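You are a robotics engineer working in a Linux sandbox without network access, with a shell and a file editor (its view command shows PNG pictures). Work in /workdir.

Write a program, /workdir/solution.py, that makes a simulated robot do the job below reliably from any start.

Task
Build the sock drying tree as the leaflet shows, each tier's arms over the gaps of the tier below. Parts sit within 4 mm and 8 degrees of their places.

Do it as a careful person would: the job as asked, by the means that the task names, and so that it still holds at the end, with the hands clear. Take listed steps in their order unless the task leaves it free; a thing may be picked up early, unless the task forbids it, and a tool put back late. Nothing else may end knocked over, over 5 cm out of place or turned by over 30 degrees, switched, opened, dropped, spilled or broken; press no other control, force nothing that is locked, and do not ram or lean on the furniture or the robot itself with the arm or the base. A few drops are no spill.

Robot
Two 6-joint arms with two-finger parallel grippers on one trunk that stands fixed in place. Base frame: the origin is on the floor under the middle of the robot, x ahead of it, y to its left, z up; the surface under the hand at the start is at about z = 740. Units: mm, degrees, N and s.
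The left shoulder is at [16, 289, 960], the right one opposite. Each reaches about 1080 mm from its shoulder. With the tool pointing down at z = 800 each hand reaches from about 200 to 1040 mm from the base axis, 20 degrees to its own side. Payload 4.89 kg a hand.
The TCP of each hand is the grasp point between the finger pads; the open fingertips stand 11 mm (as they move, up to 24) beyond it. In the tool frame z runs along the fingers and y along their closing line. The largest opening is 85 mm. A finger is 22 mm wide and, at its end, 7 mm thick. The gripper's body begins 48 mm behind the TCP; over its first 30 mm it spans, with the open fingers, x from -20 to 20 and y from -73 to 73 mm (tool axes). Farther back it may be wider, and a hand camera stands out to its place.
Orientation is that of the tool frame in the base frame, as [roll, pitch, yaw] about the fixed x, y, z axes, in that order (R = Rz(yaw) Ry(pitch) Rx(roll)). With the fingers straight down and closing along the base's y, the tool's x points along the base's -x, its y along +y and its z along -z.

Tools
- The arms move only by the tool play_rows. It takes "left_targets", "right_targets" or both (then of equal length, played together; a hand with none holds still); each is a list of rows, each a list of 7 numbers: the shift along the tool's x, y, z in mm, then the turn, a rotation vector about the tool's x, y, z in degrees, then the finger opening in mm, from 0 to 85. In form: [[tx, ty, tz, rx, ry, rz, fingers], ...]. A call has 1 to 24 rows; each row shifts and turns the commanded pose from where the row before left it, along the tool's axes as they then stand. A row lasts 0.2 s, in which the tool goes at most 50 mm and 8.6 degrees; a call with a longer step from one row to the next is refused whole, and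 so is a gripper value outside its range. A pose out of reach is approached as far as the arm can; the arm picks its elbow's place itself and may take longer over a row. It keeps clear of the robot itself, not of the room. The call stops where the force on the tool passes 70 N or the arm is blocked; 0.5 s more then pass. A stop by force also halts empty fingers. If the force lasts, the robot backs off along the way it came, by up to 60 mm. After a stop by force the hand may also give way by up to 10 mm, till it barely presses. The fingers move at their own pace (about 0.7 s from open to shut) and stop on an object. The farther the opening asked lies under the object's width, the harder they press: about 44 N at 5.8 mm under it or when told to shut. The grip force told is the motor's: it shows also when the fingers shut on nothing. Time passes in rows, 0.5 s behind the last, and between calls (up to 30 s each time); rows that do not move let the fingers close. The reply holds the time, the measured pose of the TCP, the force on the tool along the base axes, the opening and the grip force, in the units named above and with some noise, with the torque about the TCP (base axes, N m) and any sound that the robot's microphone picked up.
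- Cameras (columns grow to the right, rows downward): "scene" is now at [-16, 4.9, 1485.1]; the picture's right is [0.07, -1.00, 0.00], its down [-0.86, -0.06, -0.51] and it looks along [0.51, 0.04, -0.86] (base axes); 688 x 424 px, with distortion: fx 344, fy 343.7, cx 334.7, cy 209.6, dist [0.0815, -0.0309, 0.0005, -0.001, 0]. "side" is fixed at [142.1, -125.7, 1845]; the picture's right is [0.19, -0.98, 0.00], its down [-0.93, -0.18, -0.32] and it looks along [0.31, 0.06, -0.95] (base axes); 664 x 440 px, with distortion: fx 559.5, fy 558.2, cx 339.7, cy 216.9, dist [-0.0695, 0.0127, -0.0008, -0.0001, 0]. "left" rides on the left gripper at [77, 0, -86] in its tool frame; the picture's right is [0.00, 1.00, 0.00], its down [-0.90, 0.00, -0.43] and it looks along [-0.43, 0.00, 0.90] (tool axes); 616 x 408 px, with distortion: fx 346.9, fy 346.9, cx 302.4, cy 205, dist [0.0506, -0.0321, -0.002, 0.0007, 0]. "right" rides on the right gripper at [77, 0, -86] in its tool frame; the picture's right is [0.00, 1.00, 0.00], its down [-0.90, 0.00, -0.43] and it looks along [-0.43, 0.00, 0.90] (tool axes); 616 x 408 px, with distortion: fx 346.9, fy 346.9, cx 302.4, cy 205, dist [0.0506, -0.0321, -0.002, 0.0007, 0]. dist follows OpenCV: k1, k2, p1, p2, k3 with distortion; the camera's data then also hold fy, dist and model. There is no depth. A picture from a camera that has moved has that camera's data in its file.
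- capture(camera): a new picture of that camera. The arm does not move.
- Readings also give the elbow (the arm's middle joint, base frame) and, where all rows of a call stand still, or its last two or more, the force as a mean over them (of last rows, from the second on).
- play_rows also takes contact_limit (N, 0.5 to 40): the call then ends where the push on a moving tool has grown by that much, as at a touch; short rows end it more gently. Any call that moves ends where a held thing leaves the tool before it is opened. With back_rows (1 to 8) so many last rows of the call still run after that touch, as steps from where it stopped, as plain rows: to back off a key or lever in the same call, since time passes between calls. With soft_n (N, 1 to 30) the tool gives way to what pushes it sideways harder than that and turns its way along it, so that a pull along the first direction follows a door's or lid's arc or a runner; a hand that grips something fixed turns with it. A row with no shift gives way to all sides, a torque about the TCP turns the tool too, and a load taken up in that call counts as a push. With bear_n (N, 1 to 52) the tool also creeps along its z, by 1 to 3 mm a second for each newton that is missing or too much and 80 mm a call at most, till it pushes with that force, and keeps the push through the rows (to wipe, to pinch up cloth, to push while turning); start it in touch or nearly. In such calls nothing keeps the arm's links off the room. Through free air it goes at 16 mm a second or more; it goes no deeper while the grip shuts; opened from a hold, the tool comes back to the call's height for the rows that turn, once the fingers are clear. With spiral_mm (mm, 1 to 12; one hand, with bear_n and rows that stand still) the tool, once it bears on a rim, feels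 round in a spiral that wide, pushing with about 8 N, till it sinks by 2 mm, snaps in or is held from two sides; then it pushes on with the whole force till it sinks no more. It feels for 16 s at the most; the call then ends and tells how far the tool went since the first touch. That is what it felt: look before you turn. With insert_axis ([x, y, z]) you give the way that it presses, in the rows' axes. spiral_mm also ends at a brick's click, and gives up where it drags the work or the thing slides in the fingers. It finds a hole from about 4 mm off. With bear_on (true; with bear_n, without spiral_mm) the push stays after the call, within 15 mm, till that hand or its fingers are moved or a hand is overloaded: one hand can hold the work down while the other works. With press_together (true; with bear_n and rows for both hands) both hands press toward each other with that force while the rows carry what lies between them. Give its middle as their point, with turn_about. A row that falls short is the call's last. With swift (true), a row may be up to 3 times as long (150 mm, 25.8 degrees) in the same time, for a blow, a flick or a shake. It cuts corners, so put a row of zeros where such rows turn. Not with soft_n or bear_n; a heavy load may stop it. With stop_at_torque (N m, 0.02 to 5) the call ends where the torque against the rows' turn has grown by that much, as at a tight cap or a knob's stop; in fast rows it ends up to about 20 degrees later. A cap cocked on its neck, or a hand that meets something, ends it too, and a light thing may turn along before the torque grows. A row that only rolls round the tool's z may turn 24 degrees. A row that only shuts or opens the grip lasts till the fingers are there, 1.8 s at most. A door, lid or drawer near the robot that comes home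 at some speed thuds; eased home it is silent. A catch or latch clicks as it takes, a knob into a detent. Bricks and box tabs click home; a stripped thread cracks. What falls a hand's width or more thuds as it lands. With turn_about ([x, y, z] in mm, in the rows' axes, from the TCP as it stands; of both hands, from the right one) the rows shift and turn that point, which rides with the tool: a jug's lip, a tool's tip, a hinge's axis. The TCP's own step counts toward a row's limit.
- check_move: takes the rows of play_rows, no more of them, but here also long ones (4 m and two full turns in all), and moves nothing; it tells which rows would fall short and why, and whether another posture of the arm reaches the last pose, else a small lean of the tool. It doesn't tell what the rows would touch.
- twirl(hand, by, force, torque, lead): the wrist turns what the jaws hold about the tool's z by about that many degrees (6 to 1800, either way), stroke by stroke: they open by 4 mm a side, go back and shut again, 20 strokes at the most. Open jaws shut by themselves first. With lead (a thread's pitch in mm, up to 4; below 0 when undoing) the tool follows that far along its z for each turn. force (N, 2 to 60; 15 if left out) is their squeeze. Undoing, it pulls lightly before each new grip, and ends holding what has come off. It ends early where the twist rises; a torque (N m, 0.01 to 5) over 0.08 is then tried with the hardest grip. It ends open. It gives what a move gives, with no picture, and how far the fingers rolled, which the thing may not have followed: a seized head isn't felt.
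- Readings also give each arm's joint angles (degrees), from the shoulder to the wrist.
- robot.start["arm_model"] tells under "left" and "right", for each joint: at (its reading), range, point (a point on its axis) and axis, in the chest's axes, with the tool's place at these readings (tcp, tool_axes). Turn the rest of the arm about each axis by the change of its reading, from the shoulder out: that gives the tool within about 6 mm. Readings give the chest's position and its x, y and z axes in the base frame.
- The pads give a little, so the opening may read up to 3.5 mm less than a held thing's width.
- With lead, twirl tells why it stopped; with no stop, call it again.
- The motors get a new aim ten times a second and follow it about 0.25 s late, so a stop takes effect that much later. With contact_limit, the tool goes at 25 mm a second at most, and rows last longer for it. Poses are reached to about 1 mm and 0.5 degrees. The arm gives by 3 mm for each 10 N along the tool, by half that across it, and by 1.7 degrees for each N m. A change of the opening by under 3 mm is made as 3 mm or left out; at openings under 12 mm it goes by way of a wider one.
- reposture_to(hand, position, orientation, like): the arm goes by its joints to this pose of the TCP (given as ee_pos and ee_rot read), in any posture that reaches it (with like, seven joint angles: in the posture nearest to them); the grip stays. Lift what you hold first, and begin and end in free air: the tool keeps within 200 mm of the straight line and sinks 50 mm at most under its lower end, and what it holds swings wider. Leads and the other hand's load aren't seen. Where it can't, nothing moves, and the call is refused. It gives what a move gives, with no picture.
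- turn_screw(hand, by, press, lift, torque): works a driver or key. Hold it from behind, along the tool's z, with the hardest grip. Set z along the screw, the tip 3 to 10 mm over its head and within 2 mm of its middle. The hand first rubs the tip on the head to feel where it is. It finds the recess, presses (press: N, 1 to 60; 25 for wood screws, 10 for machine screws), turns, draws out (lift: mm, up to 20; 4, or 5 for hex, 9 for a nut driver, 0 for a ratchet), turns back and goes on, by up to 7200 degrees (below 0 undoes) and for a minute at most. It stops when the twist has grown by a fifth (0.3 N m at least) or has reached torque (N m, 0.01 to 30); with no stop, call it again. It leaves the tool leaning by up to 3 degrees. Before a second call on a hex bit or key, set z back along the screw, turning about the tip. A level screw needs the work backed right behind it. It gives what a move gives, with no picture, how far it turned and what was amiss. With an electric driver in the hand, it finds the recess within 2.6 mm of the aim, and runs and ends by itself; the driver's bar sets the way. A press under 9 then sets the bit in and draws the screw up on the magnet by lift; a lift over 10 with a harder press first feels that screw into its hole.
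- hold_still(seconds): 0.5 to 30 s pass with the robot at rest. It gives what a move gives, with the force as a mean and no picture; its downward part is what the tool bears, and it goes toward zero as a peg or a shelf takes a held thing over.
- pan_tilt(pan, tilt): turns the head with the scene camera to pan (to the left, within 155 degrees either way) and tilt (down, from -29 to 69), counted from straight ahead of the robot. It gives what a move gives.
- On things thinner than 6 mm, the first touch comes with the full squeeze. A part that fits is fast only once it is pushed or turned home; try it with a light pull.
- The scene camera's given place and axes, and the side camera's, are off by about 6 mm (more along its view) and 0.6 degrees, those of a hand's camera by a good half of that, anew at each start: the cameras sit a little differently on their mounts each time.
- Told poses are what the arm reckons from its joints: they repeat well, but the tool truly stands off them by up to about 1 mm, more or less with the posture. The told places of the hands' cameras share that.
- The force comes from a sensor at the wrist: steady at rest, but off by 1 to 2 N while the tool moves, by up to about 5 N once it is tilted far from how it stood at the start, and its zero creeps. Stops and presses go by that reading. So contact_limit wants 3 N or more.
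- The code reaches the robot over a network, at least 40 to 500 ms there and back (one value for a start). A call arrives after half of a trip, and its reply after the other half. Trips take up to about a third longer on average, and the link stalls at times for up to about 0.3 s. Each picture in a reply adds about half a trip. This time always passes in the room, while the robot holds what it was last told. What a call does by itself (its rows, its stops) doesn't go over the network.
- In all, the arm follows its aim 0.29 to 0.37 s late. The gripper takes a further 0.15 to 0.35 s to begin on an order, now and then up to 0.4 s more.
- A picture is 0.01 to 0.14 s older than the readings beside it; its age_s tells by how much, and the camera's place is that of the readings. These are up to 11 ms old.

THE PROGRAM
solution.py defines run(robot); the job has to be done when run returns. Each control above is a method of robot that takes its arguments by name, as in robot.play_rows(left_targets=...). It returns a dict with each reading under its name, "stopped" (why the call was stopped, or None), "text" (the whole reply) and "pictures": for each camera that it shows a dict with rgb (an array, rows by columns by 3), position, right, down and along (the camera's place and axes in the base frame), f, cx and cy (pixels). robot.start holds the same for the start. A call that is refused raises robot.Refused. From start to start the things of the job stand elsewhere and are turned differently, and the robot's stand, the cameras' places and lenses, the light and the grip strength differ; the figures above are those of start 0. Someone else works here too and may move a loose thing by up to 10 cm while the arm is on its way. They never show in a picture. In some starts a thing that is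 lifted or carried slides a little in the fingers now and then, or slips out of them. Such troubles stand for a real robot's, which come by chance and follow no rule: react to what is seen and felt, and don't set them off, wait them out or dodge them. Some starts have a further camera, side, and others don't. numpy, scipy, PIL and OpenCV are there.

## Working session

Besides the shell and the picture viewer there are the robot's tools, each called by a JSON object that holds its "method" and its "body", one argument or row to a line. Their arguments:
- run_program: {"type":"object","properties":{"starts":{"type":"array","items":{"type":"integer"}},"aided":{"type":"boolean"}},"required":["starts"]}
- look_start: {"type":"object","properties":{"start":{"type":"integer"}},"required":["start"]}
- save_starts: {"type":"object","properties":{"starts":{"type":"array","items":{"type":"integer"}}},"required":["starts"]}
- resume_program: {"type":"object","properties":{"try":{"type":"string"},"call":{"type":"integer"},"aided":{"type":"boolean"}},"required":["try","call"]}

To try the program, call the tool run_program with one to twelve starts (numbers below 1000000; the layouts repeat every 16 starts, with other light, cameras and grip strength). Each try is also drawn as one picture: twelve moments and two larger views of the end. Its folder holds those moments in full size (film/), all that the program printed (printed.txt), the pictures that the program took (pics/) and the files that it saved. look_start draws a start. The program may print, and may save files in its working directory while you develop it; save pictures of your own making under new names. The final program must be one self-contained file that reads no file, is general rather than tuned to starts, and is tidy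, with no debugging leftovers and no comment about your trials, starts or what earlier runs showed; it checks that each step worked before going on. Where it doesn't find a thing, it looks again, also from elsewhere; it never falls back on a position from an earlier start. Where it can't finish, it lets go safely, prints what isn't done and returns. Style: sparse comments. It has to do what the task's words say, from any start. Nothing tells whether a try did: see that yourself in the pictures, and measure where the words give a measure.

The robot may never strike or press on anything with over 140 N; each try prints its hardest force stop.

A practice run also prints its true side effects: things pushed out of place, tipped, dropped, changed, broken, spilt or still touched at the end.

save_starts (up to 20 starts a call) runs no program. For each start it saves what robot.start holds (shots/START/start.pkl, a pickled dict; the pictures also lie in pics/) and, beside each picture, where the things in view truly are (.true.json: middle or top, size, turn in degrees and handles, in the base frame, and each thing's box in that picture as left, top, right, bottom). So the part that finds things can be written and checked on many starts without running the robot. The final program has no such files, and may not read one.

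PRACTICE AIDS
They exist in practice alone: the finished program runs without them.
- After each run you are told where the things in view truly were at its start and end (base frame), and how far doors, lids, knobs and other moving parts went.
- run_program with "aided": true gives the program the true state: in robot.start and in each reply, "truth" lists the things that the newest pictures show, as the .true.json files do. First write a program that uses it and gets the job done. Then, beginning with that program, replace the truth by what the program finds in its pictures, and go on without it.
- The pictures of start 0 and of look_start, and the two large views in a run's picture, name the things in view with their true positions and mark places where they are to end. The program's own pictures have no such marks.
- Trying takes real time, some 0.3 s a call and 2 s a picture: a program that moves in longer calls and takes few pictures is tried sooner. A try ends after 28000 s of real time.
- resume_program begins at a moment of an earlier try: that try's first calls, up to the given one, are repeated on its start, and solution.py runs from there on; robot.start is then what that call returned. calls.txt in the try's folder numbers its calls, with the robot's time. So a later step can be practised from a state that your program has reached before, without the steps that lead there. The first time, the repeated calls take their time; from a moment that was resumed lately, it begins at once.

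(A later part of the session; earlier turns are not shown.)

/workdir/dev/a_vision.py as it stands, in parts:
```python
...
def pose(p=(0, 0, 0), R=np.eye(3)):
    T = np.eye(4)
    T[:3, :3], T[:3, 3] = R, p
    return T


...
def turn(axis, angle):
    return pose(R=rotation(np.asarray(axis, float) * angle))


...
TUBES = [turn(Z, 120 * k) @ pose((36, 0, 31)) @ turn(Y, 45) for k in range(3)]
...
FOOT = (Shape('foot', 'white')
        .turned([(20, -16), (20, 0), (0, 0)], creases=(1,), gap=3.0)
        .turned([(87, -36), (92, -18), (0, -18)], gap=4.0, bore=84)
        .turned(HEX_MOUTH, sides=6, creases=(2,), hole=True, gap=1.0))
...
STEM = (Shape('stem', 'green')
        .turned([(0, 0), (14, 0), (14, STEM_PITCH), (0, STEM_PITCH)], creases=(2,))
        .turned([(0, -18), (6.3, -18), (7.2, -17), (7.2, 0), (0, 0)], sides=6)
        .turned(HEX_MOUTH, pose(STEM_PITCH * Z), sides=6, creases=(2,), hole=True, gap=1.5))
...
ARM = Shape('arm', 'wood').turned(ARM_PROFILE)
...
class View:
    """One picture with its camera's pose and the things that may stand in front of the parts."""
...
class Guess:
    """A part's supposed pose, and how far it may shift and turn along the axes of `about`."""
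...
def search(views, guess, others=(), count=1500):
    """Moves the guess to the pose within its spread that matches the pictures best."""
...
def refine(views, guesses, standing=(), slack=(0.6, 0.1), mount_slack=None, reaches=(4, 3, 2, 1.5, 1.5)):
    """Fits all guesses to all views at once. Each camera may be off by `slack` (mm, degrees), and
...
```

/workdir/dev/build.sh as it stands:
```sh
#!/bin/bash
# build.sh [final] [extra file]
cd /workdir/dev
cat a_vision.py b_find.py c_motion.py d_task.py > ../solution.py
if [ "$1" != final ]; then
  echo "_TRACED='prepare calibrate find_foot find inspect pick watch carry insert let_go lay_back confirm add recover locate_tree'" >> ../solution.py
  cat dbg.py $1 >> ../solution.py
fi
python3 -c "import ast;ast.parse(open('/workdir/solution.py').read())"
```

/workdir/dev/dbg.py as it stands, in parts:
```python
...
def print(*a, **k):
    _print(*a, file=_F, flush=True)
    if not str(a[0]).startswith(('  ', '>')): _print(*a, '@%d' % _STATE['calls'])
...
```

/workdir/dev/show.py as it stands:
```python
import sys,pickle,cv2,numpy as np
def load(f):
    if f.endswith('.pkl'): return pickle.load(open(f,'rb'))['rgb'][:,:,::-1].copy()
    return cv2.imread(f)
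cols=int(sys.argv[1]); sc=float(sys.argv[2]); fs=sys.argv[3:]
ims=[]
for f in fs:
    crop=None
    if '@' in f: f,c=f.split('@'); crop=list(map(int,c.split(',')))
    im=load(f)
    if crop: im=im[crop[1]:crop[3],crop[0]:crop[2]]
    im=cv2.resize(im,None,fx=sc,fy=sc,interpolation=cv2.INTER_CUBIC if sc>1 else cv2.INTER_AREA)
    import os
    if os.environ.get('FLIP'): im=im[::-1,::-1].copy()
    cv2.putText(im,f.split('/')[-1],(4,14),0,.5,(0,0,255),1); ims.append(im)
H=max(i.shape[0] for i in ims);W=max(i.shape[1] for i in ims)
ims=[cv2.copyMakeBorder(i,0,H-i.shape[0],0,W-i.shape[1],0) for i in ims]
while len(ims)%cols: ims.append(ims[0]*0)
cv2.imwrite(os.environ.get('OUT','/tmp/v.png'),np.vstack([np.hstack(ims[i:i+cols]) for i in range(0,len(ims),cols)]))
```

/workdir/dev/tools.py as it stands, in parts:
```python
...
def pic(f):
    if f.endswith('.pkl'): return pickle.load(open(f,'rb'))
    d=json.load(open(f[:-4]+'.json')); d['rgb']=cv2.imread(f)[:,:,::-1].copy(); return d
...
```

{"method": "run_program", "body": {
  "starts": [66,67,68,69,70,71,72,73,74,75,76,77]
}}

```text
start 66: the program ran to its end; ended at 834 s after 355 calls; force stops 0; side effects: none; picture: runs/035_start66/film.png
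truly, at the start (base frame, mm): drying tree foot middle [536.0, -4.0, 758.0], turned -146.0 degrees; tree stem middle [610.0, 242.0, 784.0], turned -77.0 degrees; wooden arm middle [377.0, -323.0, 762.0], turned -173.0 degrees; wooden arm middle [410.0, -319.0, 762.0], turned 7.0 degrees; wooden arm middle [441.0, -315.0, 762.0], turned 7.0 degrees; tree stem middle [520.0, 335.0, 784.0], turned -37.0 degrees; wooden arm middle [473.0, -311.0, 762.0], turned 7.0 degrees; wooden arm middle [505.0, -307.0, 762.0], turned 7.0 degrees; wooden arm middle [536.0, -303.0, 762.0], turned -173.0 degrees; tree stem middle [426.0, 232.0, 784.0], turned -107.0 degrees; wooden arm middle [568.0, -299.0, 762.0], turned 7.0 degrees; wooden arm middle [600.0, -295.0, 762.0], turned 7.0 degrees; wooden arm middle [631.0, -291.0, 762.0], turned -173.0 degrees; wooden finial middle [407.0, 349.0, 767.0], turned -87.0 degrees; grey dowel tray middle [505.0, -309.0, 751.0], turned -83.0 degrees; grey stem tray middle [516.0, 290.0, 751.0], turned -87.0 degrees
truly, at the end (base frame, mm): drying tree foot middle [536.0, -4.0, 758.0], turned -146.0 degrees; tree stem middle [537.0, -12.0, 917.0], turned -84.0 degrees; wooden arm middle [543.0, -71.0, 955.0], turned 112.0 degrees; wooden arm middle [474.0, 24.0, 955.0], turned -40.0 degrees; wooden arm middle [591.0, 36.0, 955.0], turned -160.0 degrees; tree stem middle [543.0, -7.0, 857.0], turned -25.0 degrees; wooden arm middle [597.0, -33.0, 895.0], turned 138.0 degrees; wooden arm middle [480.0, -43.0, 895.0], turned 18.0 degrees; wooden arm middle [530.0, 64.0, 895.0], turned -97.0 degrees; tree stem middle [537.0, -12.0, 797.0], turned -86.0 degrees; wooden arm middle [541.0, -72.0, 835.0], turned 78.0 degrees; wooden arm middle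 [475.0, 25.0, 835.0], turned -42.0 degrees; wooden arm middle [592.0, 34.0, 835.0], turned -129.0 degrees; wooden finial middle [536.0, -3.0, 966.0], turned -94.0 degrees; grey dowel tray middle [509.0, -308.0, 751.0], turned -83.0 degrees; grey stem tray middle [516.0, 290.0, 751.0], turned -87.0 degrees
The tree is built.

start 67: the program ran to its end; ended at 819 s after 372 calls; force stops 0; side effects: none; picture: runs/035_start67/film.png
truly, at the start (base frame, mm): drying tree foot middle [439.0, 4.0, 758.0], turned -13.0 degrees; tree stem middle [532.0, 284.0, 784.0], turned -80.0 degrees; wooden arm middle [333.0, -248.0, 762.0], turned -180.0 degrees; wooden arm middle [367.0, -248.0, 762.0], turned 0.0 degrees; wooden arm middle [399.0, -248.0, 762.0], turned 0.0 degrees; tree stem middle [447.0, 381.0, 784.0], turned -40.0 degrees; wooden arm middle [431.0, -248.0, 762.0], turned 0.0 degrees; wooden arm middle [463.0, -248.0, 762.0], turned 0.0 degrees; wooden arm middle [493.0, -248.0, 762.0], turned -180.0 degrees; tree stem middle [348.0, 284.0, 784.0], turned -110.0 degrees; wooden arm middle [527.0, -248.0, 762.0], turned 0.0 degrees; wooden arm middle [559.0, -248.0, 762.0], turned 0.0 degrees; wooden arm middle [589.0, -248.0, 762.0], turned -180.0 degrees; wooden finial middle [335.0, 401.0, 767.0], turned -90.0 degrees; drying tree leaflet middle [826.0, -17.0, 873.0], turned -90.0 degrees; grey dowel tray middle [462.0, -250.0, 751.0], turned -90.0 degrees
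truly, at the end (base frame, mm): drying tree foot middle [439.0, 4.0, 758.0], turned -13.0 degrees; tree stem middle [442.0, -4.0, 917.0], turned -73.0 degrees; wooden arm middle [459.0, -60.0, 955.0], turned 135.0 degrees; wooden arm middle [373.0, 19.0, 955.0], turned -29.0 degrees; wooden arm middle [485.0, 54.0, 955.0], turned -149.0 degrees; tree stem middle [447.0, 2.0, 857.0], turned -14.0 degrees; wooden arm middle [505.0, -12.0, 895.0], turned 150.0 degrees; wooden arm middle [392.0, -45.0, 895.0], turned 30.0 degrees; wooden arm middle [420.0, 69.0, 895.0], turned -57.0 degrees; tree stem middle [441.0, -4.0, 797.0], turned -73.0 degrees; wooden arm middle [459.0, -61.0, 835.0], turned 91.0 degrees; wooden arm middle [373.0, 19.0, 835.0], turned -29.0 degrees; wooden arm middle [485.0, 54.0, 835.0], turned -117.0 degrees; wooden finial middle [439.0, 4.0, 966.0], turned -96.0 degrees; grey stem tray middle [440.0, 337.0, 751.0], turned -90.0 degrees; grey dowel tray middle [459.0, -250.0, 751.0], turned -90.0 degrees
The tree is built.

start 68: the program ran to its end; ended at 965 s after 376 calls; force stops 0; side effects: none; picture: runs/035_start68/film.png
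truly, at the start (base frame, mm): drying tree foot middle [526.0, -23.0, 758.0], turned -20.0 degrees; tree stem middle [596.0, 223.0, 784.0], turned -86.0 degrees; wooden arm middle [375.0, -314.0, 762.0], turned -176.0 degrees; wooden arm middle [408.0, -312.0, 762.0], turned 4.0 degrees; wooden arm middle [440.0, -310.0, 762.0], turned 4.0 degrees; tree stem middle [520.0, 328.0, 784.0], turned -46.0 degrees; wooden arm middle [472.0, -308.0, 762.0], turned 4.0 degrees; wooden arm middle [504.0, -306.0, 762.0], turned 4.0 degrees; wooden arm middle [535.0, -304.0, 762.0], turned -176.0 degrees; tree stem middle [412.0, 241.0, 784.0], turned -116.0 degrees; wooden arm middle [568.0, -302.0, 762.0], turned 4.0 degrees; wooden arm middle [600.0, -300.0, 762.0], turned 4.0 degrees; wooden arm middle [631.0, -298.0, 762.0], turned -176.0 degrees; wooden finial middle [411.0, 359.0, 767.0], turned -96.0 degrees; grey dowel tray middle [503.0, -308.0, 751.0], turned -86.0 degrees; grey stem tray middle [510.0, 284.0, 751.0], turned -96.0 degrees
truly, at the end (base frame, mm): drying tree foot middle [526.0, -23.0, 758.0], turned -20.0 degrees; tree stem middle [528.0, -31.0, 917.0], turned -79.0 degrees; wooden arm middle [539.0, -89.0, 955.0], turned 117.0 degrees; wooden arm middle [462.0, -1.0, 955.0], turned -3.0 degrees; wooden arm middle [578.0, 22.0, 955.0], turned -123.0 degrees; tree stem middle [534.0, -26.0, 857.0], turned -19.0 degrees; wooden arm middle [591.0, -45.0, 895.0], turned 177.0 degrees; wooden arm middle [475.0, -67.0, 895.0], turned 57.0 degrees; wooden arm middle [514.0, 44.0, 895.0], turned -63.0 degrees; tree stem middle [528.0, -31.0, 797.0], turned -80.0 degrees; wooden arm middle [578.0, 21.0, 835.0], turned -130.0 degrees; wooden arm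 middle [539.0, -90.0, 835.0], turned 84.0 degrees; wooden arm middle [463.0, 0.0, 835.0], turned -3.0 degrees; wooden finial middle [527.0, -22.0, 966.0], turned -97.0 degrees; grey dowel tray middle [496.0, -308.0, 751.0], turned -86.0 degrees; grey stem tray middle [510.0, 284.0, 751.0], turned -96.0 degrees
The tree is built.

start 69: the program ran to its end; ended at 817 s after 353 calls; force stops 0; side effects: none; picture: runs/035_start69/film.png
truly, at the start (base frame, mm): drying tree foot middle [493.0, -57.0, 758.0], turned 75.0 degrees; tree stem middle [530.0, 209.0, 784.0], turned -76.0 degrees; wooden arm middle [331.0, -390.0, 762.0], turned -175.0 degrees; wooden arm middle [364.0, -387.0, 762.0], turned 5.0 degrees; wooden arm middle [395.0, -385.0, 762.0], turned 5.0 degrees; tree stem middle [438.0, 301.0, 784.0], turned -36.0 degrees; wooden arm middle [427.0, -382.0, 762.0], turned 5.0 degrees; wooden arm middle [459.0, -379.0, 762.0], turned 5.0 degrees; wooden arm middle [490.0, -376.0, 762.0], turned -175.0 degrees; tree stem middle [346.0, 198.0, 784.0], turned -106.0 degrees; wooden arm middle [523.0, -373.0, 762.0], turned 5.0 degrees; wooden arm middle [555.0, -370.0, 762.0], turned 5.0 degrees; wooden arm middle [586.0, -368.0, 762.0], turned -175.0 degrees; wooden finial middle [326.0, 314.0, 767.0], turned -86.0 degrees; drying tree leaflet middle [838.0, -14.0, 873.0], turned -108.0 degrees; grey dowel tray middle [459.0, -381.0, 751.0], turned -85.0 degrees
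truly, at the end (base frame, mm): drying tree foot middle [493.0, -57.0, 758.0], turned 75.0 degrees; tree stem middle [499.0, -62.0, 917.0], turned -45.0 degrees; wooden arm middle [541.0, -104.0, 955.0], turned 152.0 degrees; wooden arm middle [428.0, -74.0, 955.0], turned -14.0 degrees; wooden arm middle [510.0, 9.0, 955.0], turned -121.0 degrees; tree stem middle [501.0, -54.0, 857.0], turned 16.0 degrees; wooden arm middle [559.0, -38.0, 895.0], turned 179.0 degrees; wooden arm middle [477.0, -123.0, 895.0], turned 59.0 degrees; wooden arm middle [445.0, -10.0, 895.0], turned -54.0 degrees; tree stem middle [499.0, -63.0, 797.0], turned -45.0 degrees; wooden arm middle [541.0, -105.0, 835.0], turned 118.0 degrees; wooden arm middle [428.0, -74.0, 835.0], turned -2.0 degrees; wooden arm middle [511.0, 9.0, 835.0], turned -89.0 degrees; wooden finial middle [494.0, -56.0, 966.0], turned -63.0 degrees; grey dowel tray middle [464.0, -380.0, 751.0], turned -85.0 degrees; grey stem tray middle [435.0, 256.0, 751.0], turned -86.0 degrees
The tree is built.

start 70: the program ran to its end; ended at 1020 s after 410 calls; force stops 0; side effects: none; picture: runs/035_start70/film.png
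truly, at the start (base frame, mm): drying tree foot middle [447.0, 66.0, 758.0], turned 109.0 degrees; tree stem middle [528.0, 363.0, 784.0], turned -78.0 degrees; wooden arm middle [337.0, -256.0, 762.0], turned -176.0 degrees; wooden arm middle [370.0, -253.0, 762.0], turned 4.0 degrees; wooden arm middle [402.0, -251.0, 762.0], turned 4.0 degrees; tree stem middle [439.0, 457.0, 784.0], turned -38.0 degrees; wooden arm middle [434.0, -248.0, 762.0], turned 4.0 degrees; wooden arm middle [466.0, -246.0, 762.0], turned 4.0 degrees; wooden arm middle [497.0, -244.0, 762.0], turned -176.0 degrees; tree stem middle [344.0, 356.0, 784.0], turned -108.0 degrees; wooden arm middle [530.0, -241.0, 762.0], turned 4.0 degrees; wooden arm middle [561.0, -239.0, 762.0], turned 4.0 degrees; wooden arm middle [592.0, -236.0, 762.0], turned -176.0 degrees; wooden finial middle [327.0, 474.0, 767.0], turned -88.0 degrees; drying tree leaflet middle [822.0, 55.0, 873.0], turned -90.0 degrees; grey dowel tray middle [465.0, -248.0, 751.0], turned -86.0 degrees
truly, at the end (base frame, mm): drying tree foot middle [447.0, 66.0, 758.0], turned 109.0 degrees; tree stem middle [454.0, 64.0, 917.0], turned -12.0 degrees; wooden arm middle [513.0, 52.0, 955.0], turned -176.0 degrees; wooden arm middle [401.0, 16.0, 955.0], turned 80.0 degrees; wooden arm middle [425.0, 130.0, 955.0], turned -56.0 degrees; tree stem middle [449.0, 58.0, 857.0], turned -71.0 degrees; wooden arm middle [468.0, 2.0, 895.0], turned 125.0 degrees; wooden arm middle [380.0, 79.0, 895.0], turned 5.0 degrees; wooden arm middle [491.0, 117.0, 895.0], turned -115.0 degrees; tree stem middle [441.0, 60.0, 797.0], turned -132.0 degrees; wooden arm middle [401.0, 15.0, 835.0], turned 64.0 degrees; wooden arm middle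 [426.0, 130.0, 835.0], turned -56.0 degrees; wooden arm middle [513.0, 52.0, 835.0], turned -176.0 degrees; wooden finial middle [447.0, 66.0, 966.0], turned -91.0 degrees; grey dowel tray middle [462.0, -248.0, 751.0], turned -85.0 degrees; grey stem tray middle [434.0, 412.0, 751.0], turned -88.0 degrees
Setback: the tree is not where it was.
The tree is built.

start 71: the program ran to its end; ended at 906 s after 356 calls; force stops 0; side effects: none; picture: runs/035_start71/film.png
truly, at the start (base frame, mm): drying tree foot middle [482.0, 46.0, 758.0], turned -94.0 degrees; tree stem middle [560.0, 310.0, 784.0], turned -73.0 degrees; wooden arm middle [333.0, -251.0, 762.0], turned -170.0 degrees; wooden arm middle [366.0, -245.0, 762.0], turned 10.0 degrees; wooden arm middle [397.0, -239.0, 762.0], turned 10.0 degrees; tree stem middle [463.0, 396.0, 784.0], turned -33.0 degrees; wooden arm middle [429.0, -234.0, 762.0], turned 10.0 degrees; wooden arm middle [460.0, -228.0, 762.0], turned 10.0 degrees; wooden arm middle [491.0, -222.0, 762.0], turned -170.0 degrees; tree stem middle [377.0, 287.0, 784.0], turned -103.0 degrees; wooden arm middle [523.0, -216.0, 762.0], turned 10.0 degrees; wooden arm middle [555.0, -211.0, 762.0], turned 10.0 degrees; wooden arm middle [585.0, -205.0, 762.0], turned -170.0 degrees; wooden finial middle [350.0, 403.0, 767.0], turned -83.0 degrees; grey dowel tray middle [460.0, -230.0, 751.0], turned -80.0 degrees; drying tree leaflet middle [819.0, -20.0, 873.0], turned -100.0 degrees
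truly, at the end (base frame, mm): drying tree foot middle [482.0, 46.0, 758.0], turned -94.0 degrees; tree stem middle [489.0, 42.0, 917.0], turned -32.0 degrees; wooden arm middle [539.0, 10.0, 955.0], turned 164.0 degrees; wooden arm middle [422.0, 15.0, 955.0], turned -10.0 degrees; wooden arm middle [484.0, 114.0, 955.0], turned -109.0 degrees; tree stem middle [481.0, 38.0, 857.0], turned -93.0 degrees; wooden arm middle [477.0, -22.0, 895.0], turned 70.0 degrees; wooden arm middle [425.0, 84.0, 895.0], turned -50.0 degrees; wooden arm middle [542.0, 76.0, 895.0], turned -137.0 degrees; tree stem middle [489.0, 42.0, 797.0], turned -34.0 degrees; wooden arm middle [538.0, 8.0, 835.0], turned 130.0 degrees; wooden arm middle [421.0, 16.0, 835.0], turned -7.0 degrees; wooden arm middle [486.0, 114.0, 835.0], turned -77.0 degrees; wooden finial middle [482.0, 46.0, 966.0], turned -86.0 degrees; grey stem tray middle [463.0, 351.0, 751.0], turned -83.0 degrees; grey dowel tray middle [465.0, -229.0, 751.0], turned -80.0 degrees
The tree is built.

start 72: the program ran to its end; ended at 787 s after 376 calls; force stops 0; side effects: none; picture: runs/035_start72/film.png
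truly, at the start (base frame, mm): drying tree foot middle [385.0, 19.0, 758.0], turned -21.0 degrees; tree stem middle [496.0, 241.0, 784.0], turned -88.0 degrees; wooden arm middle [289.0, -272.0, 762.0], turned -180.0 degrees; wooden arm middle [322.0, -272.0, 762.0], turned 0.0 degrees; wooden arm middle [354.0, -272.0, 762.0], turned 0.0 degrees; tree stem middle [425.0, 349.0, 784.0], turned -48.0 degrees; wooden arm middle [386.0, -272.0, 762.0], turned 0.0 degrees; wooden arm middle [418.0, -271.0, 762.0], turned 0.0 degrees; wooden arm middle [449.0, -271.0, 762.0], turned -180.0 degrees; tree stem middle [313.0, 266.0, 784.0], turned -118.0 degrees; wooden arm middle [482.0, -271.0, 762.0], turned 0.0 degrees; wooden arm middle [514.0, -271.0, 762.0], turned 0.0 degrees; wooden arm middle [545.0, -271.0, 762.0], turned -180.0 degrees; wooden finial middle [317.0, 384.0, 767.0], turned -98.0 degrees; drying tree leaflet middle [771.0, 11.0, 873.0], turned -78.0 degrees; grey stem tray middle [413.0, 306.0, 751.0], turned -98.0 degrees
truly, at the end (base frame, mm): drying tree foot middle [385.0, 19.0, 758.0], turned -21.0 degrees; tree stem middle [386.0, 12.0, 917.0], turned -81.0 degrees; wooden arm middle [396.0, -47.0, 955.0], turned 145.0 degrees; wooden arm middle [322.0, 44.0, 955.0], turned -25.0 degrees; wooden arm middle [438.0, 63.0, 955.0], turned -157.0 degrees; tree stem middle [393.0, 17.0, 857.0], turned -21.0 degrees; wooden arm middle [448.0, -5.0, 895.0], turned 142.0 degrees; wooden arm middle [332.0, -23.0, 895.0], turned 22.0 degrees; wooden arm middle [375.0, 87.0, 895.0], turned -98.0 degrees; tree stem middle [386.0, 11.0, 797.0], turned -81.0 degrees; wooden arm middle [396.0, -48.0, 835.0], turned 83.0 degrees; wooden arm middle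 [322.0, 44.0, 835.0], turned -37.0 degrees; wooden arm middle [438.0, 62.0, 835.0], turned -124.0 degrees; wooden finial middle [385.0, 20.0, 966.0], turned -100.0 degrees; grey stem tray middle [413.0, 306.0, 751.0], turned -98.0 degrees; grey dowel tray middle [423.0, -273.0, 751.0], turned -90.0 degrees
The tree is built.

start 73: the program ran to its end; ended at 854 s after 374 calls; force stops 0; side effects: none; picture: runs/035_start73/film.png
truly, at the start (base frame, mm): drying tree foot middle [505.0, 52.0, 758.0], turned 70.0 degrees; tree stem middle [528.0, 266.0, 784.0], turned -82.0 degrees; wooden arm middle [330.0, -251.0, 762.0], turned -172.0 degrees; wooden arm middle [363.0, -246.0, 762.0], turned 8.0 degrees; wooden arm middle [394.0, -242.0, 762.0], turned 8.0 degrees; tree stem middle [447.0, 367.0, 784.0], turned -42.0 degrees; wooden arm middle [426.0, -237.0, 762.0], turned 8.0 degrees; wooden arm middle [458.0, -233.0, 762.0], turned 8.0 degrees; wooden arm middle [488.0, -228.0, 762.0], turned -172.0 degrees; tree stem middle [344.0, 274.0, 784.0], turned -112.0 degrees; wooden arm middle [521.0, -224.0, 762.0], turned 8.0 degrees; wooden arm middle [553.0, -219.0, 762.0], turned 8.0 degrees; wooden arm middle [584.0, -215.0, 762.0], turned -172.0 degrees; wooden finial middle [337.0, 392.0, 767.0], turned -92.0 degrees; grey stem tray middle [439.0, 323.0, 751.0], turned -92.0 degrees; grey dowel tray middle [458.0, -235.0, 751.0], turned -82.0 degrees
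truly, at the end (base frame, mm): drying tree foot middle [505.0, 52.0, 758.0], turned 70.0 degrees; tree stem middle [510.0, 46.0, 917.0], turned -50.0 degrees; wooden arm middle [572.0, 64.0, 895.0], turned 174.0 degrees; wooden arm middle [548.0, 0.0, 835.0], turned 113.0 degrees; wooden arm middle [438.0, 40.0, 835.0], turned -6.0 degrees; tree stem middle [502.0, 44.0, 857.0], turned -110.0 degrees; wooden arm middle [528.0, 116.0, 835.0], turned -126.0 degrees; wooden arm middle [549.0, 0.0, 955.0], turned 114.0 degrees; wooden arm middle [438.0, 40.0, 955.0], turned -6.0 degrees; tree stem middle [510.0, 46.0, 797.0], turned -50.0 degrees; wooden arm middle [528.0, 116.0, 955.0], turned -126.0 degrees; wooden arm middle [482.0, -12.0, 895.0], turned 54.0 degrees; wooden arm middle [461.0, 104.0, 895.0], turned -66.0 degrees; wooden finial middle [505.0, 52.0, 966.0], turned -94.0 degrees; grey stem tray middle [439.0, 323.0, 751.0], turned -92.0 degrees; grey dowel tray middle [464.0, -233.0, 751.0], turned -82.0 degrees
The tree is built.

start 74: the program ran to its end; ended at 930 s after 371 calls; force stops 0; side effects: none; picture: runs/035_start74/film.png
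truly, at the start (base frame, mm): drying tree foot middle [485.0, 35.0, 758.0], turned 32.0 degrees; tree stem middle [541.0, 262.0, 784.0], turned -88.0 degrees; wooden arm middle [341.0, -279.0, 762.0], turned -175.0 degrees; wooden arm middle [374.0, -276.0, 762.0], turned 5.0 degrees; wooden arm middle [406.0, -273.0, 762.0], turned 5.0 degrees; tree stem middle [471.0, 371.0, 784.0], turned -48.0 degrees; wooden arm middle [437.0, -270.0, 762.0], turned 5.0 degrees; wooden arm middle [469.0, -267.0, 762.0], turned 5.0 degrees; wooden arm middle [500.0, -264.0, 762.0], turned -175.0 degrees; tree stem middle [359.0, 289.0, 784.0], turned -118.0 degrees; wooden arm middle [533.0, -261.0, 762.0], turned 5.0 degrees; wooden arm middle [565.0, -258.0, 762.0], turned 5.0 degrees; wooden arm middle [596.0, -255.0, 762.0], turned -175.0 degrees; wooden finial middle [363.0, 407.0, 767.0], turned -98.0 degrees; grey stem tray middle [458.0, 328.0, 751.0], turned -98.0 degrees; drying tree leaflet middle [838.0, 106.0, 873.0], turned -92.0 degrees
truly, at the end (base frame, mm): drying tree foot middle [485.0, 35.0, 758.0], turned 32.0 degrees; tree stem middle [485.0, 27.0, 857.0], turned -87.0 degrees; wooden arm middle [545.0, 4.0, 955.0], turned 169.0 degrees; wooden arm middle [427.0, -1.0, 955.0], turned 16.0 degrees; wooden arm middle [481.0, 103.0, 955.0], turned -104.0 degrees; tree stem middle [484.0, 44.0, 917.0], turned 93.0 degrees; wooden arm middle [488.0, -32.0, 895.0], turned 76.0 degrees; wooden arm middle [424.0, 67.0, 895.0], turned -44.0 degrees; wooden arm middle [542.0, 72.0, 895.0], turned -164.0 degrees; tree stem middle [478.0, 31.0, 797.0], turned -148.0 degrees; wooden arm middle [427.0, -1.0, 835.0], turned 15.0 degrees; wooden arm middle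 [482.0, 103.0, 835.0], turned -105.0 degrees; wooden arm middle [545.0, 3.0, 835.0], turned 168.0 degrees; wooden finial middle [485.0, 35.0, 966.0], turned -96.0 degrees; grey stem tray middle [458.0, 328.0, 751.0], turned -98.0 degrees; grey dowel tray middle [473.0, -269.0, 751.0], turned -85.0 degrees
Setback: the stem slipped out.
The tree is built.

start 75: the program ran to its end; ended at 848 s after 369 calls; force stops 0; side effects: none; picture: runs/035_start75/film.png
truly, at the start (base frame, mm): drying tree foot middle [615.0, -61.0, 758.0], turned 80.0 degrees; tree stem middle [659.0, 197.0, 784.0], turned -83.0 degrees; wooden arm middle [439.0, -330.0, 762.0], turned 178.0 degrees; wooden arm middle [472.0, -331.0, 762.0], turned -2.0 degrees; wooden arm middle [504.0, -332.0, 762.0], turned -2.0 degrees; tree stem middle [580.0, 299.0, 784.0], turned -43.0 degrees; wooden arm middle [536.0, -333.0, 762.0], turned -2.0 degrees; wooden arm middle [568.0, -334.0, 762.0], turned -2.0 degrees; wooden arm middle [599.0, -335.0, 762.0], turned 178.0 degrees; tree stem middle [475.0, 208.0, 784.0], turned -113.0 degrees; wooden arm middle [632.0, -336.0, 762.0], turned -2.0 degrees; wooden arm middle [664.0, -337.0, 762.0], turned -2.0 degrees; wooden arm middle [695.0, -338.0, 762.0], turned 178.0 degrees; wooden finial middle [470.0, 326.0, 767.0], turned -93.0 degrees; grey stem tray middle [571.0, 255.0, 751.0], turned -93.0 degrees; grey dowel tray middle [567.0, -336.0, 751.0], turned -92.0 degrees
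truly, at the end (base frame, mm): drying tree foot middle [615.0, -61.0, 758.0], turned 80.0 degrees; tree stem middle [621.0, -66.0, 917.0], turned -41.0 degrees; wooden arm middle [666.0, -106.0, 955.0], turned 155.0 degrees; wooden arm middle [667.0, -105.0, 835.0], turned 123.0 degrees; wooden arm middle [551.0, -84.0, 835.0], turned 3.0 degrees; tree stem middle [614.0, -69.0, 857.0], turned -101.0 degrees; wooden arm middle [627.0, 6.0, 835.0], turned -117.0 degrees; wooden arm middle [551.0, -82.0, 955.0], turned 2.0 degrees; wooden arm middle [629.0, 6.0, 955.0], turned -118.0 degrees; tree stem middle [622.0, -66.0, 797.0], turned -40.0 degrees; wooden arm middle [603.0, -127.0, 895.0], turned 63.0 degrees; wooden arm middle [564.0, -16.0, 895.0], turned -57.0 degrees; wooden arm middle [679.0, -38.0, 895.0], turned -144.0 degrees; wooden finial middle [615.0, -61.0, 966.0], turned -95.0 degrees; grey dowel tray middle [577.0, -336.0, 751.0], turned -92.0 degrees; grey stem tray middle [571.0, 255.0, 751.0], turned -93.0 degrees
The tree is built.

start 76: the program ran to its end; ended at 788 s after 361 calls; force stops 0; side effects: none; picture: runs/035_start76/film.png
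truly, at the start (base frame, mm): drying tree foot middle [477.0, 45.0, 758.0], turned 111.0 degrees; tree stem middle [600.0, 273.0, 784.0], turned -87.0 degrees; wooden arm middle [384.0, -264.0, 762.0], turned -179.0 degrees; wooden arm middle [417.0, -264.0, 762.0], turned 1.0 degrees; wooden arm middle [449.0, -263.0, 762.0], turned 1.0 degrees; tree stem middle [528.0, 380.0, 784.0], turned -47.0 degrees; wooden arm middle [481.0, -263.0, 762.0], turned 1.0 degrees; wooden arm middle [513.0, -262.0, 762.0], turned 1.0 degrees; wooden arm middle [544.0, -262.0, 762.0], turned -179.0 degrees; tree stem middle [417.0, 296.0, 784.0], turned -117.0 degrees; wooden arm middle [577.0, -261.0, 762.0], turned 1.0 degrees; wooden arm middle [609.0, -261.0, 762.0], turned 1.0 degrees; wooden arm middle [640.0, -260.0, 762.0], turned -179.0 degrees; wooden finial middle [420.0, 414.0, 767.0], turned -97.0 degrees; drying tree leaflet middle [835.0, 80.0, 873.0], turned -82.0 degrees; grey dowel tray middle [513.0, -264.0, 751.0], turned -89.0 degrees
truly, at the end (base frame, mm): drying tree foot middle [477.0, 45.0, 758.0], turned 111.0 degrees; tree stem middle [485.0, 43.0, 917.0], turned -9.0 degrees; wooden arm middle [543.0, 34.0, 955.0], turned 160.0 degrees; wooden arm middle [544.0, 34.0, 835.0], turned 154.0 degrees; wooden arm middle [434.0, -8.0, 955.0], turned 34.0 degrees; tree stem middle [480.0, 37.0, 857.0], turned -69.0 degrees; wooden arm middle [453.0, 108.0, 955.0], turned -86.0 degrees; wooden arm middle [501.0, -19.0, 895.0], turned 94.0 degrees; wooden arm middle [410.0, 56.0, 895.0], turned -26.0 degrees; tree stem middle [472.0, 38.0, 797.0], turned -129.0 degrees; wooden arm middle [520.0, 97.0, 895.0], turned -146.0 degrees; wooden arm middle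 [434.0, -8.0, 835.0], turned 34.0 degrees; wooden arm middle [453.0, 108.0, 835.0], turned -85.0 degrees; wooden finial middle [477.0, 44.0, 966.0], turned -97.0 degrees; grey stem tray middle [516.0, 337.0, 751.0], turned -97.0 degrees; grey dowel tray middle [517.0, -264.0, 751.0], turned -89.0 degrees
The tree is built.

start 77: the program ran to its end; ended at 824 s after 361 calls; force stops 0; side effects: none; picture: runs/035_start77/film.png
truly, at the start (base frame, mm): drying tree foot middle [453.0, -33.0, 758.0], turned -20.0 degrees; tree stem middle [593.0, 204.0, 784.0], turned -75.0 degrees; wooden arm middle [383.0, -343.0, 762.0], turned -169.0 degrees; wooden arm middle [416.0, -337.0, 762.0], turned 11.0 degrees; wooden arm middle [447.0, -331.0, 762.0], turned 11.0 degrees; tree stem middle [500.0, 294.0, 784.0], turned -35.0 degrees; wooden arm middle [479.0, -325.0, 762.0], turned 11.0 degrees; wooden arm middle [510.0, -319.0, 762.0], turned 11.0 degrees; wooden arm middle [541.0, -314.0, 762.0], turned -169.0 degrees; tree stem middle [409.0, 189.0, 784.0], turned -105.0 degrees; wooden arm middle [573.0, -308.0, 762.0], turned 11.0 degrees; wooden arm middle [605.0, -302.0, 762.0], turned 11.0 degrees; wooden arm middle [635.0, -296.0, 762.0], turned -169.0 degrees; wooden finial middle [387.0, 305.0, 767.0], turned -85.0 degrees; grey dowel tray middle [510.0, -321.0, 751.0], turned -79.0 degrees; grey stem tray middle [497.0, 249.0, 751.0], turned -85.0 degrees
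truly, at the end (base frame, mm): drying tree foot middle [453.0, -33.0, 758.0], turned -20.0 degrees; tree stem middle [454.0, -41.0, 917.0], turned -80.0 degrees; wooden arm middle [402.0, -78.0, 895.0], turned 79.0 degrees; wooden arm middle [439.0, 33.0, 895.0], turned -95.0 degrees; wooden arm middle [466.0, -100.0, 835.0], turned 85.0 degrees; tree stem middle [461.0, -36.0, 857.0], turned -19.0 degrees; wooden arm middle [388.0, -12.0, 835.0], turned -35.0 degrees; wooden arm middle [504.0, 12.0, 835.0], turned -155.0 degrees; wooden arm middle [464.0, -100.0, 955.0], turned 116.0 degrees; tree stem middle [454.0, -41.0, 797.0], turned -79.0 degrees; wooden arm middle [389.0, -9.0, 955.0], turned -37.0 degrees; wooden arm middle [505.0, 10.0, 955.0], turned -157.0 degrees; wooden arm middle [517.0, -55.0, 895.0], turned 178.0 degrees; wooden finial middle [453.0, -33.0, 966.0], turned -60.0 degrees; grey dowel tray middle [517.0, -320.0, 751.0], turned -80.0 degrees; grey stem tray middle [497.0, 249.0, 751.0], turned -85.0 degrees
The tree is built.
```

```bash
cd /workdir/dev; grep -n hold_still ../runs/035_start70/calls.txt; ls ../runs/035_start70/pics | grep png | tr '\n' ' ' | sed 's/.png//g'; grep -n hold_still ../runs/035_start74/calls.txt
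```

```text
204:204 493.4 s hold_still
205:205 494.8 s hold_still
000_left 000_right 000_scene 000_side 006_scene 009_right 013_right 017_right 021_right 025_right 029_right 036_left 040_left 044_left 048_left 052_left 056_scene 057_scene 060_left 064_left 071_left 078_right 082_left 083_right 088_left 089_right 095_scene 098_right 102_right 110_right 116_left 119_left 120_right 125_left 126_right 132_right 137_left 142_left 143_right 145_left 146_right 151_left 152_right 158_right 164_left 167_left 168_right 173_left 174_right 180_left 185_right 188_left 189_right 194_left 195_right 203_right 209_left 213_left 214_right 219_left 220_right 225_right 232_left 236_left 237_right 239_left 240_right 249_scene 252_left 255_left 259_left 260_right 265_left 266_right 272_right 278_left 281_left 282_right 286_left 287_right 294_left 299_right 302_left 303_right 308_left 309_right 316_right 322_left 327_left 328_right 331_left 332_right 336_left 337_right 340_left 341_right 346_left 347_right 354_right 359_left 363_left 364_right 367_left 368_right 372_left 373_right 376_left 377_right 381_left 382_right 389_right 395_left 399_left 400_right 403_left 404_right 407_left 408_right 412_left 413_right 418_left 419_right 424_scene 428_left 431_left 437_left 442_right 447_left 448_right 453_left 454_right 153:153 359.8 s hold_still
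156:156 365.5 s hold_still
```

```bash
cd /workdir/dev; sed -n 188,206p ../runs/035_start70/calls.txt | tr '\n' ';'; P=../runs/035_start70/pics; python3 show.py 2 1.25 $P/236_left.png $P/237_right.png $P/239_left.png $P/240_right.png
```

```text
188 458.7 s play_rows;189 459.2 s capture;190 461.6 s play_rows;191 466.5 s play_rows;192 468.5 s play_rows;193 471.3 s play_rows;194 472.7 s play_rows;195 473.1 s capture;196 474.2 s check_move;197 479.8 s play_rows;198 485.2 s play_rows;199 485.6 s capture;200 486.2 s capture;201 489.6 s play_rows;202 489.9 s capture;203 490.6 s capture;204 493.4 s hold_still;205 494.8 s hold_still;206 495.4 s check_move;
```

View /tmp/v.png

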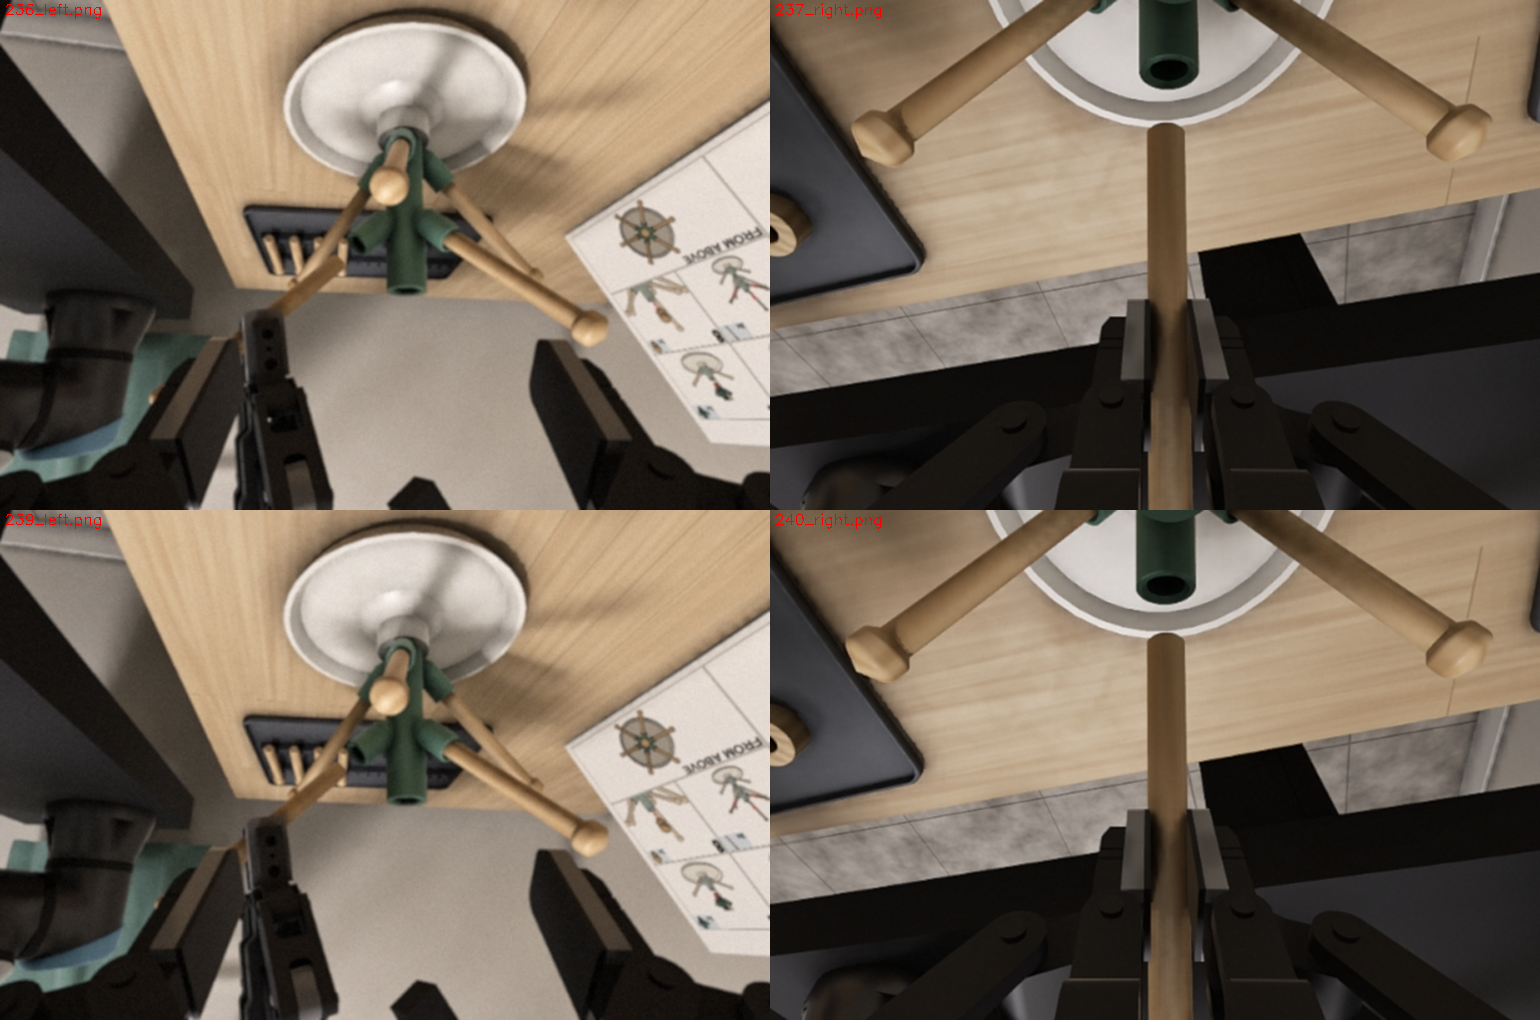

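```bash
cd /workdir/dev; cat > t18.py <<'E'
from tools import *
D='/workdir/runs/035_start70/pics/'
c=(446.6,66.0)
S=lambda k,yaw: pose((*c,776+60*k))@turn(Z,yaw)
tree=[(FOOT,pose((*c,776))@turn(Z,109)),(STEM,S(0,-131))]+[(ARM,S(0,-131)@t) for t in TUBES]+[(ARM,S(1,49)@TUBES[0])]
for names in (('232_left',),('236_left',),('239_left',),('237_right',),('240_right',),('259_left',),('219_left',)):
    vs=[View(pic(D+n+'.png')) for n in names]; out=[]
    for _ in range(4):
        g=search(vs,Guess(STEM,S(1,49),(3,3,3,.3,.3,2)),tree); refine(vs,[g],tree,slack=(2,.3)); out.append(round(g.fit,2))
    print(names,out)
E
python3 t18.py; grep -h "fit_top" ../runs/028_*/log.txt ../runs/034_*/log.txt | awk '{print substr($4,1,4)}' | sort -n | awk '{a[NR]=$1} END{print NR, a[1],a[2],a[3],a[5],a[10],a[20],a[50],a[int(NR/2)]}'
```

```text
('232_left',) [np.float64(0.59), np.float64(0.6), np.float64(0.6), np.float64(0.59)]
('236_left',) [np.float64(0.36), np.float64(0.37), np.float64(0.35), np.float64(0.37)]
('239_left',) [np.float64(0.44), np.float64(0.51), np.float64(0.48), np.float64(0.46)]
('237_right',) [np.float64(0.79), np.float64(0.79), np.float64(0.79), np.float64(0.79)]
('240_right',) [np.float64(0.77), np.float64(0.77), np.float64(0.77), np.float64(0.77)]
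('259_left',) [np.float64(0.38), np.float64(0.43), np.float64(0.41), np.float64(0.4)]
('219_left',) [np.float64(0.63), np.float64(0.64), np.float64(0.64), np.float64(0.64)]
753 0.62 0.64 0.64 0.64 0.66 0.67 0.70 0.79
```

```bash
cd /workdir/dev; cat > t19.py <<'E'
from tools import *
import os,re
rows={}
for f in glob.glob('/workdir/shots/*/pics/*_left.png')+glob.glob('/workdir/shots/*/pics/*_right.png')+glob.glob('/workdir/runs/*/pics/000_left.png')+glob.glob('/workdir/runs/*/pics/000_right.png'):
    s=re.search(r'(?:shots/|start)(\d+)',f).group(1); key=(int(s),f.split('_')[-1][:-4])
    if key in rows: continue
    g=np.log(cv2.imread(f).mean(2)+25).astype(np.float32)
    gr=lambda im:np.hypot(cv2.Sobel(im,-1,1,0),cv2.Sobel(im,-1,0,1))
    a,b=gr(cv2.GaussianBlur(g,(0,0),.5)),gr(cv2.GaussianBlur(g,(0,0),2.5))
    m=(b>np.percentile(b,98.5))&(b>=cv2.dilate(b,np.ones((3,3)))*.97)
    rows[key]=np.median(cv2.dilate(a,np.ones((3,3)))[m]/b[m])
o=sorted(rows,key=rows.get); print(len(o)); print([(k,round(float(rows[k]),2)) for k in o[:22]]); print('median',np.median(list(rows.values())),'rank 70 left',o.index((70,'left')),rows[70,'left'])
E
python3 t19.py
```

```text
256
[((1059, 'left'), 2.16), ((47, 'right'), 2.16), ((1051, 'right'), 2.21), ((70, 'left'), 2.21), ((1000, 'left'), 2.22), ((67, 'right'), 2.23), ((4, 'right'), 2.23), ((44, 'right'), 2.27), ((66, 'left'), 2.27), ((1024, 'left'), 2.27), ((1025, 'right'), 2.27), ((61, 'left'), 2.27), ((69, 'left'), 2.29), ((53, 'right'), 2.29), ((15, 'right'), 2.29), ((15, 'left'), 2.31), ((1008, 'left'), 2.32), ((45, 'left'), 2.32), ((1016, 'left'), 2.33), ((72, 'right'), 2.33), ((6, 'left'), 2.33), ((65, 'right'), 2.34)]
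median 2.7387977 rank 70 left 3 2.2128057
```

```bash
cd /workdir/dev; ./build.sh
```

```text
(no output)
```

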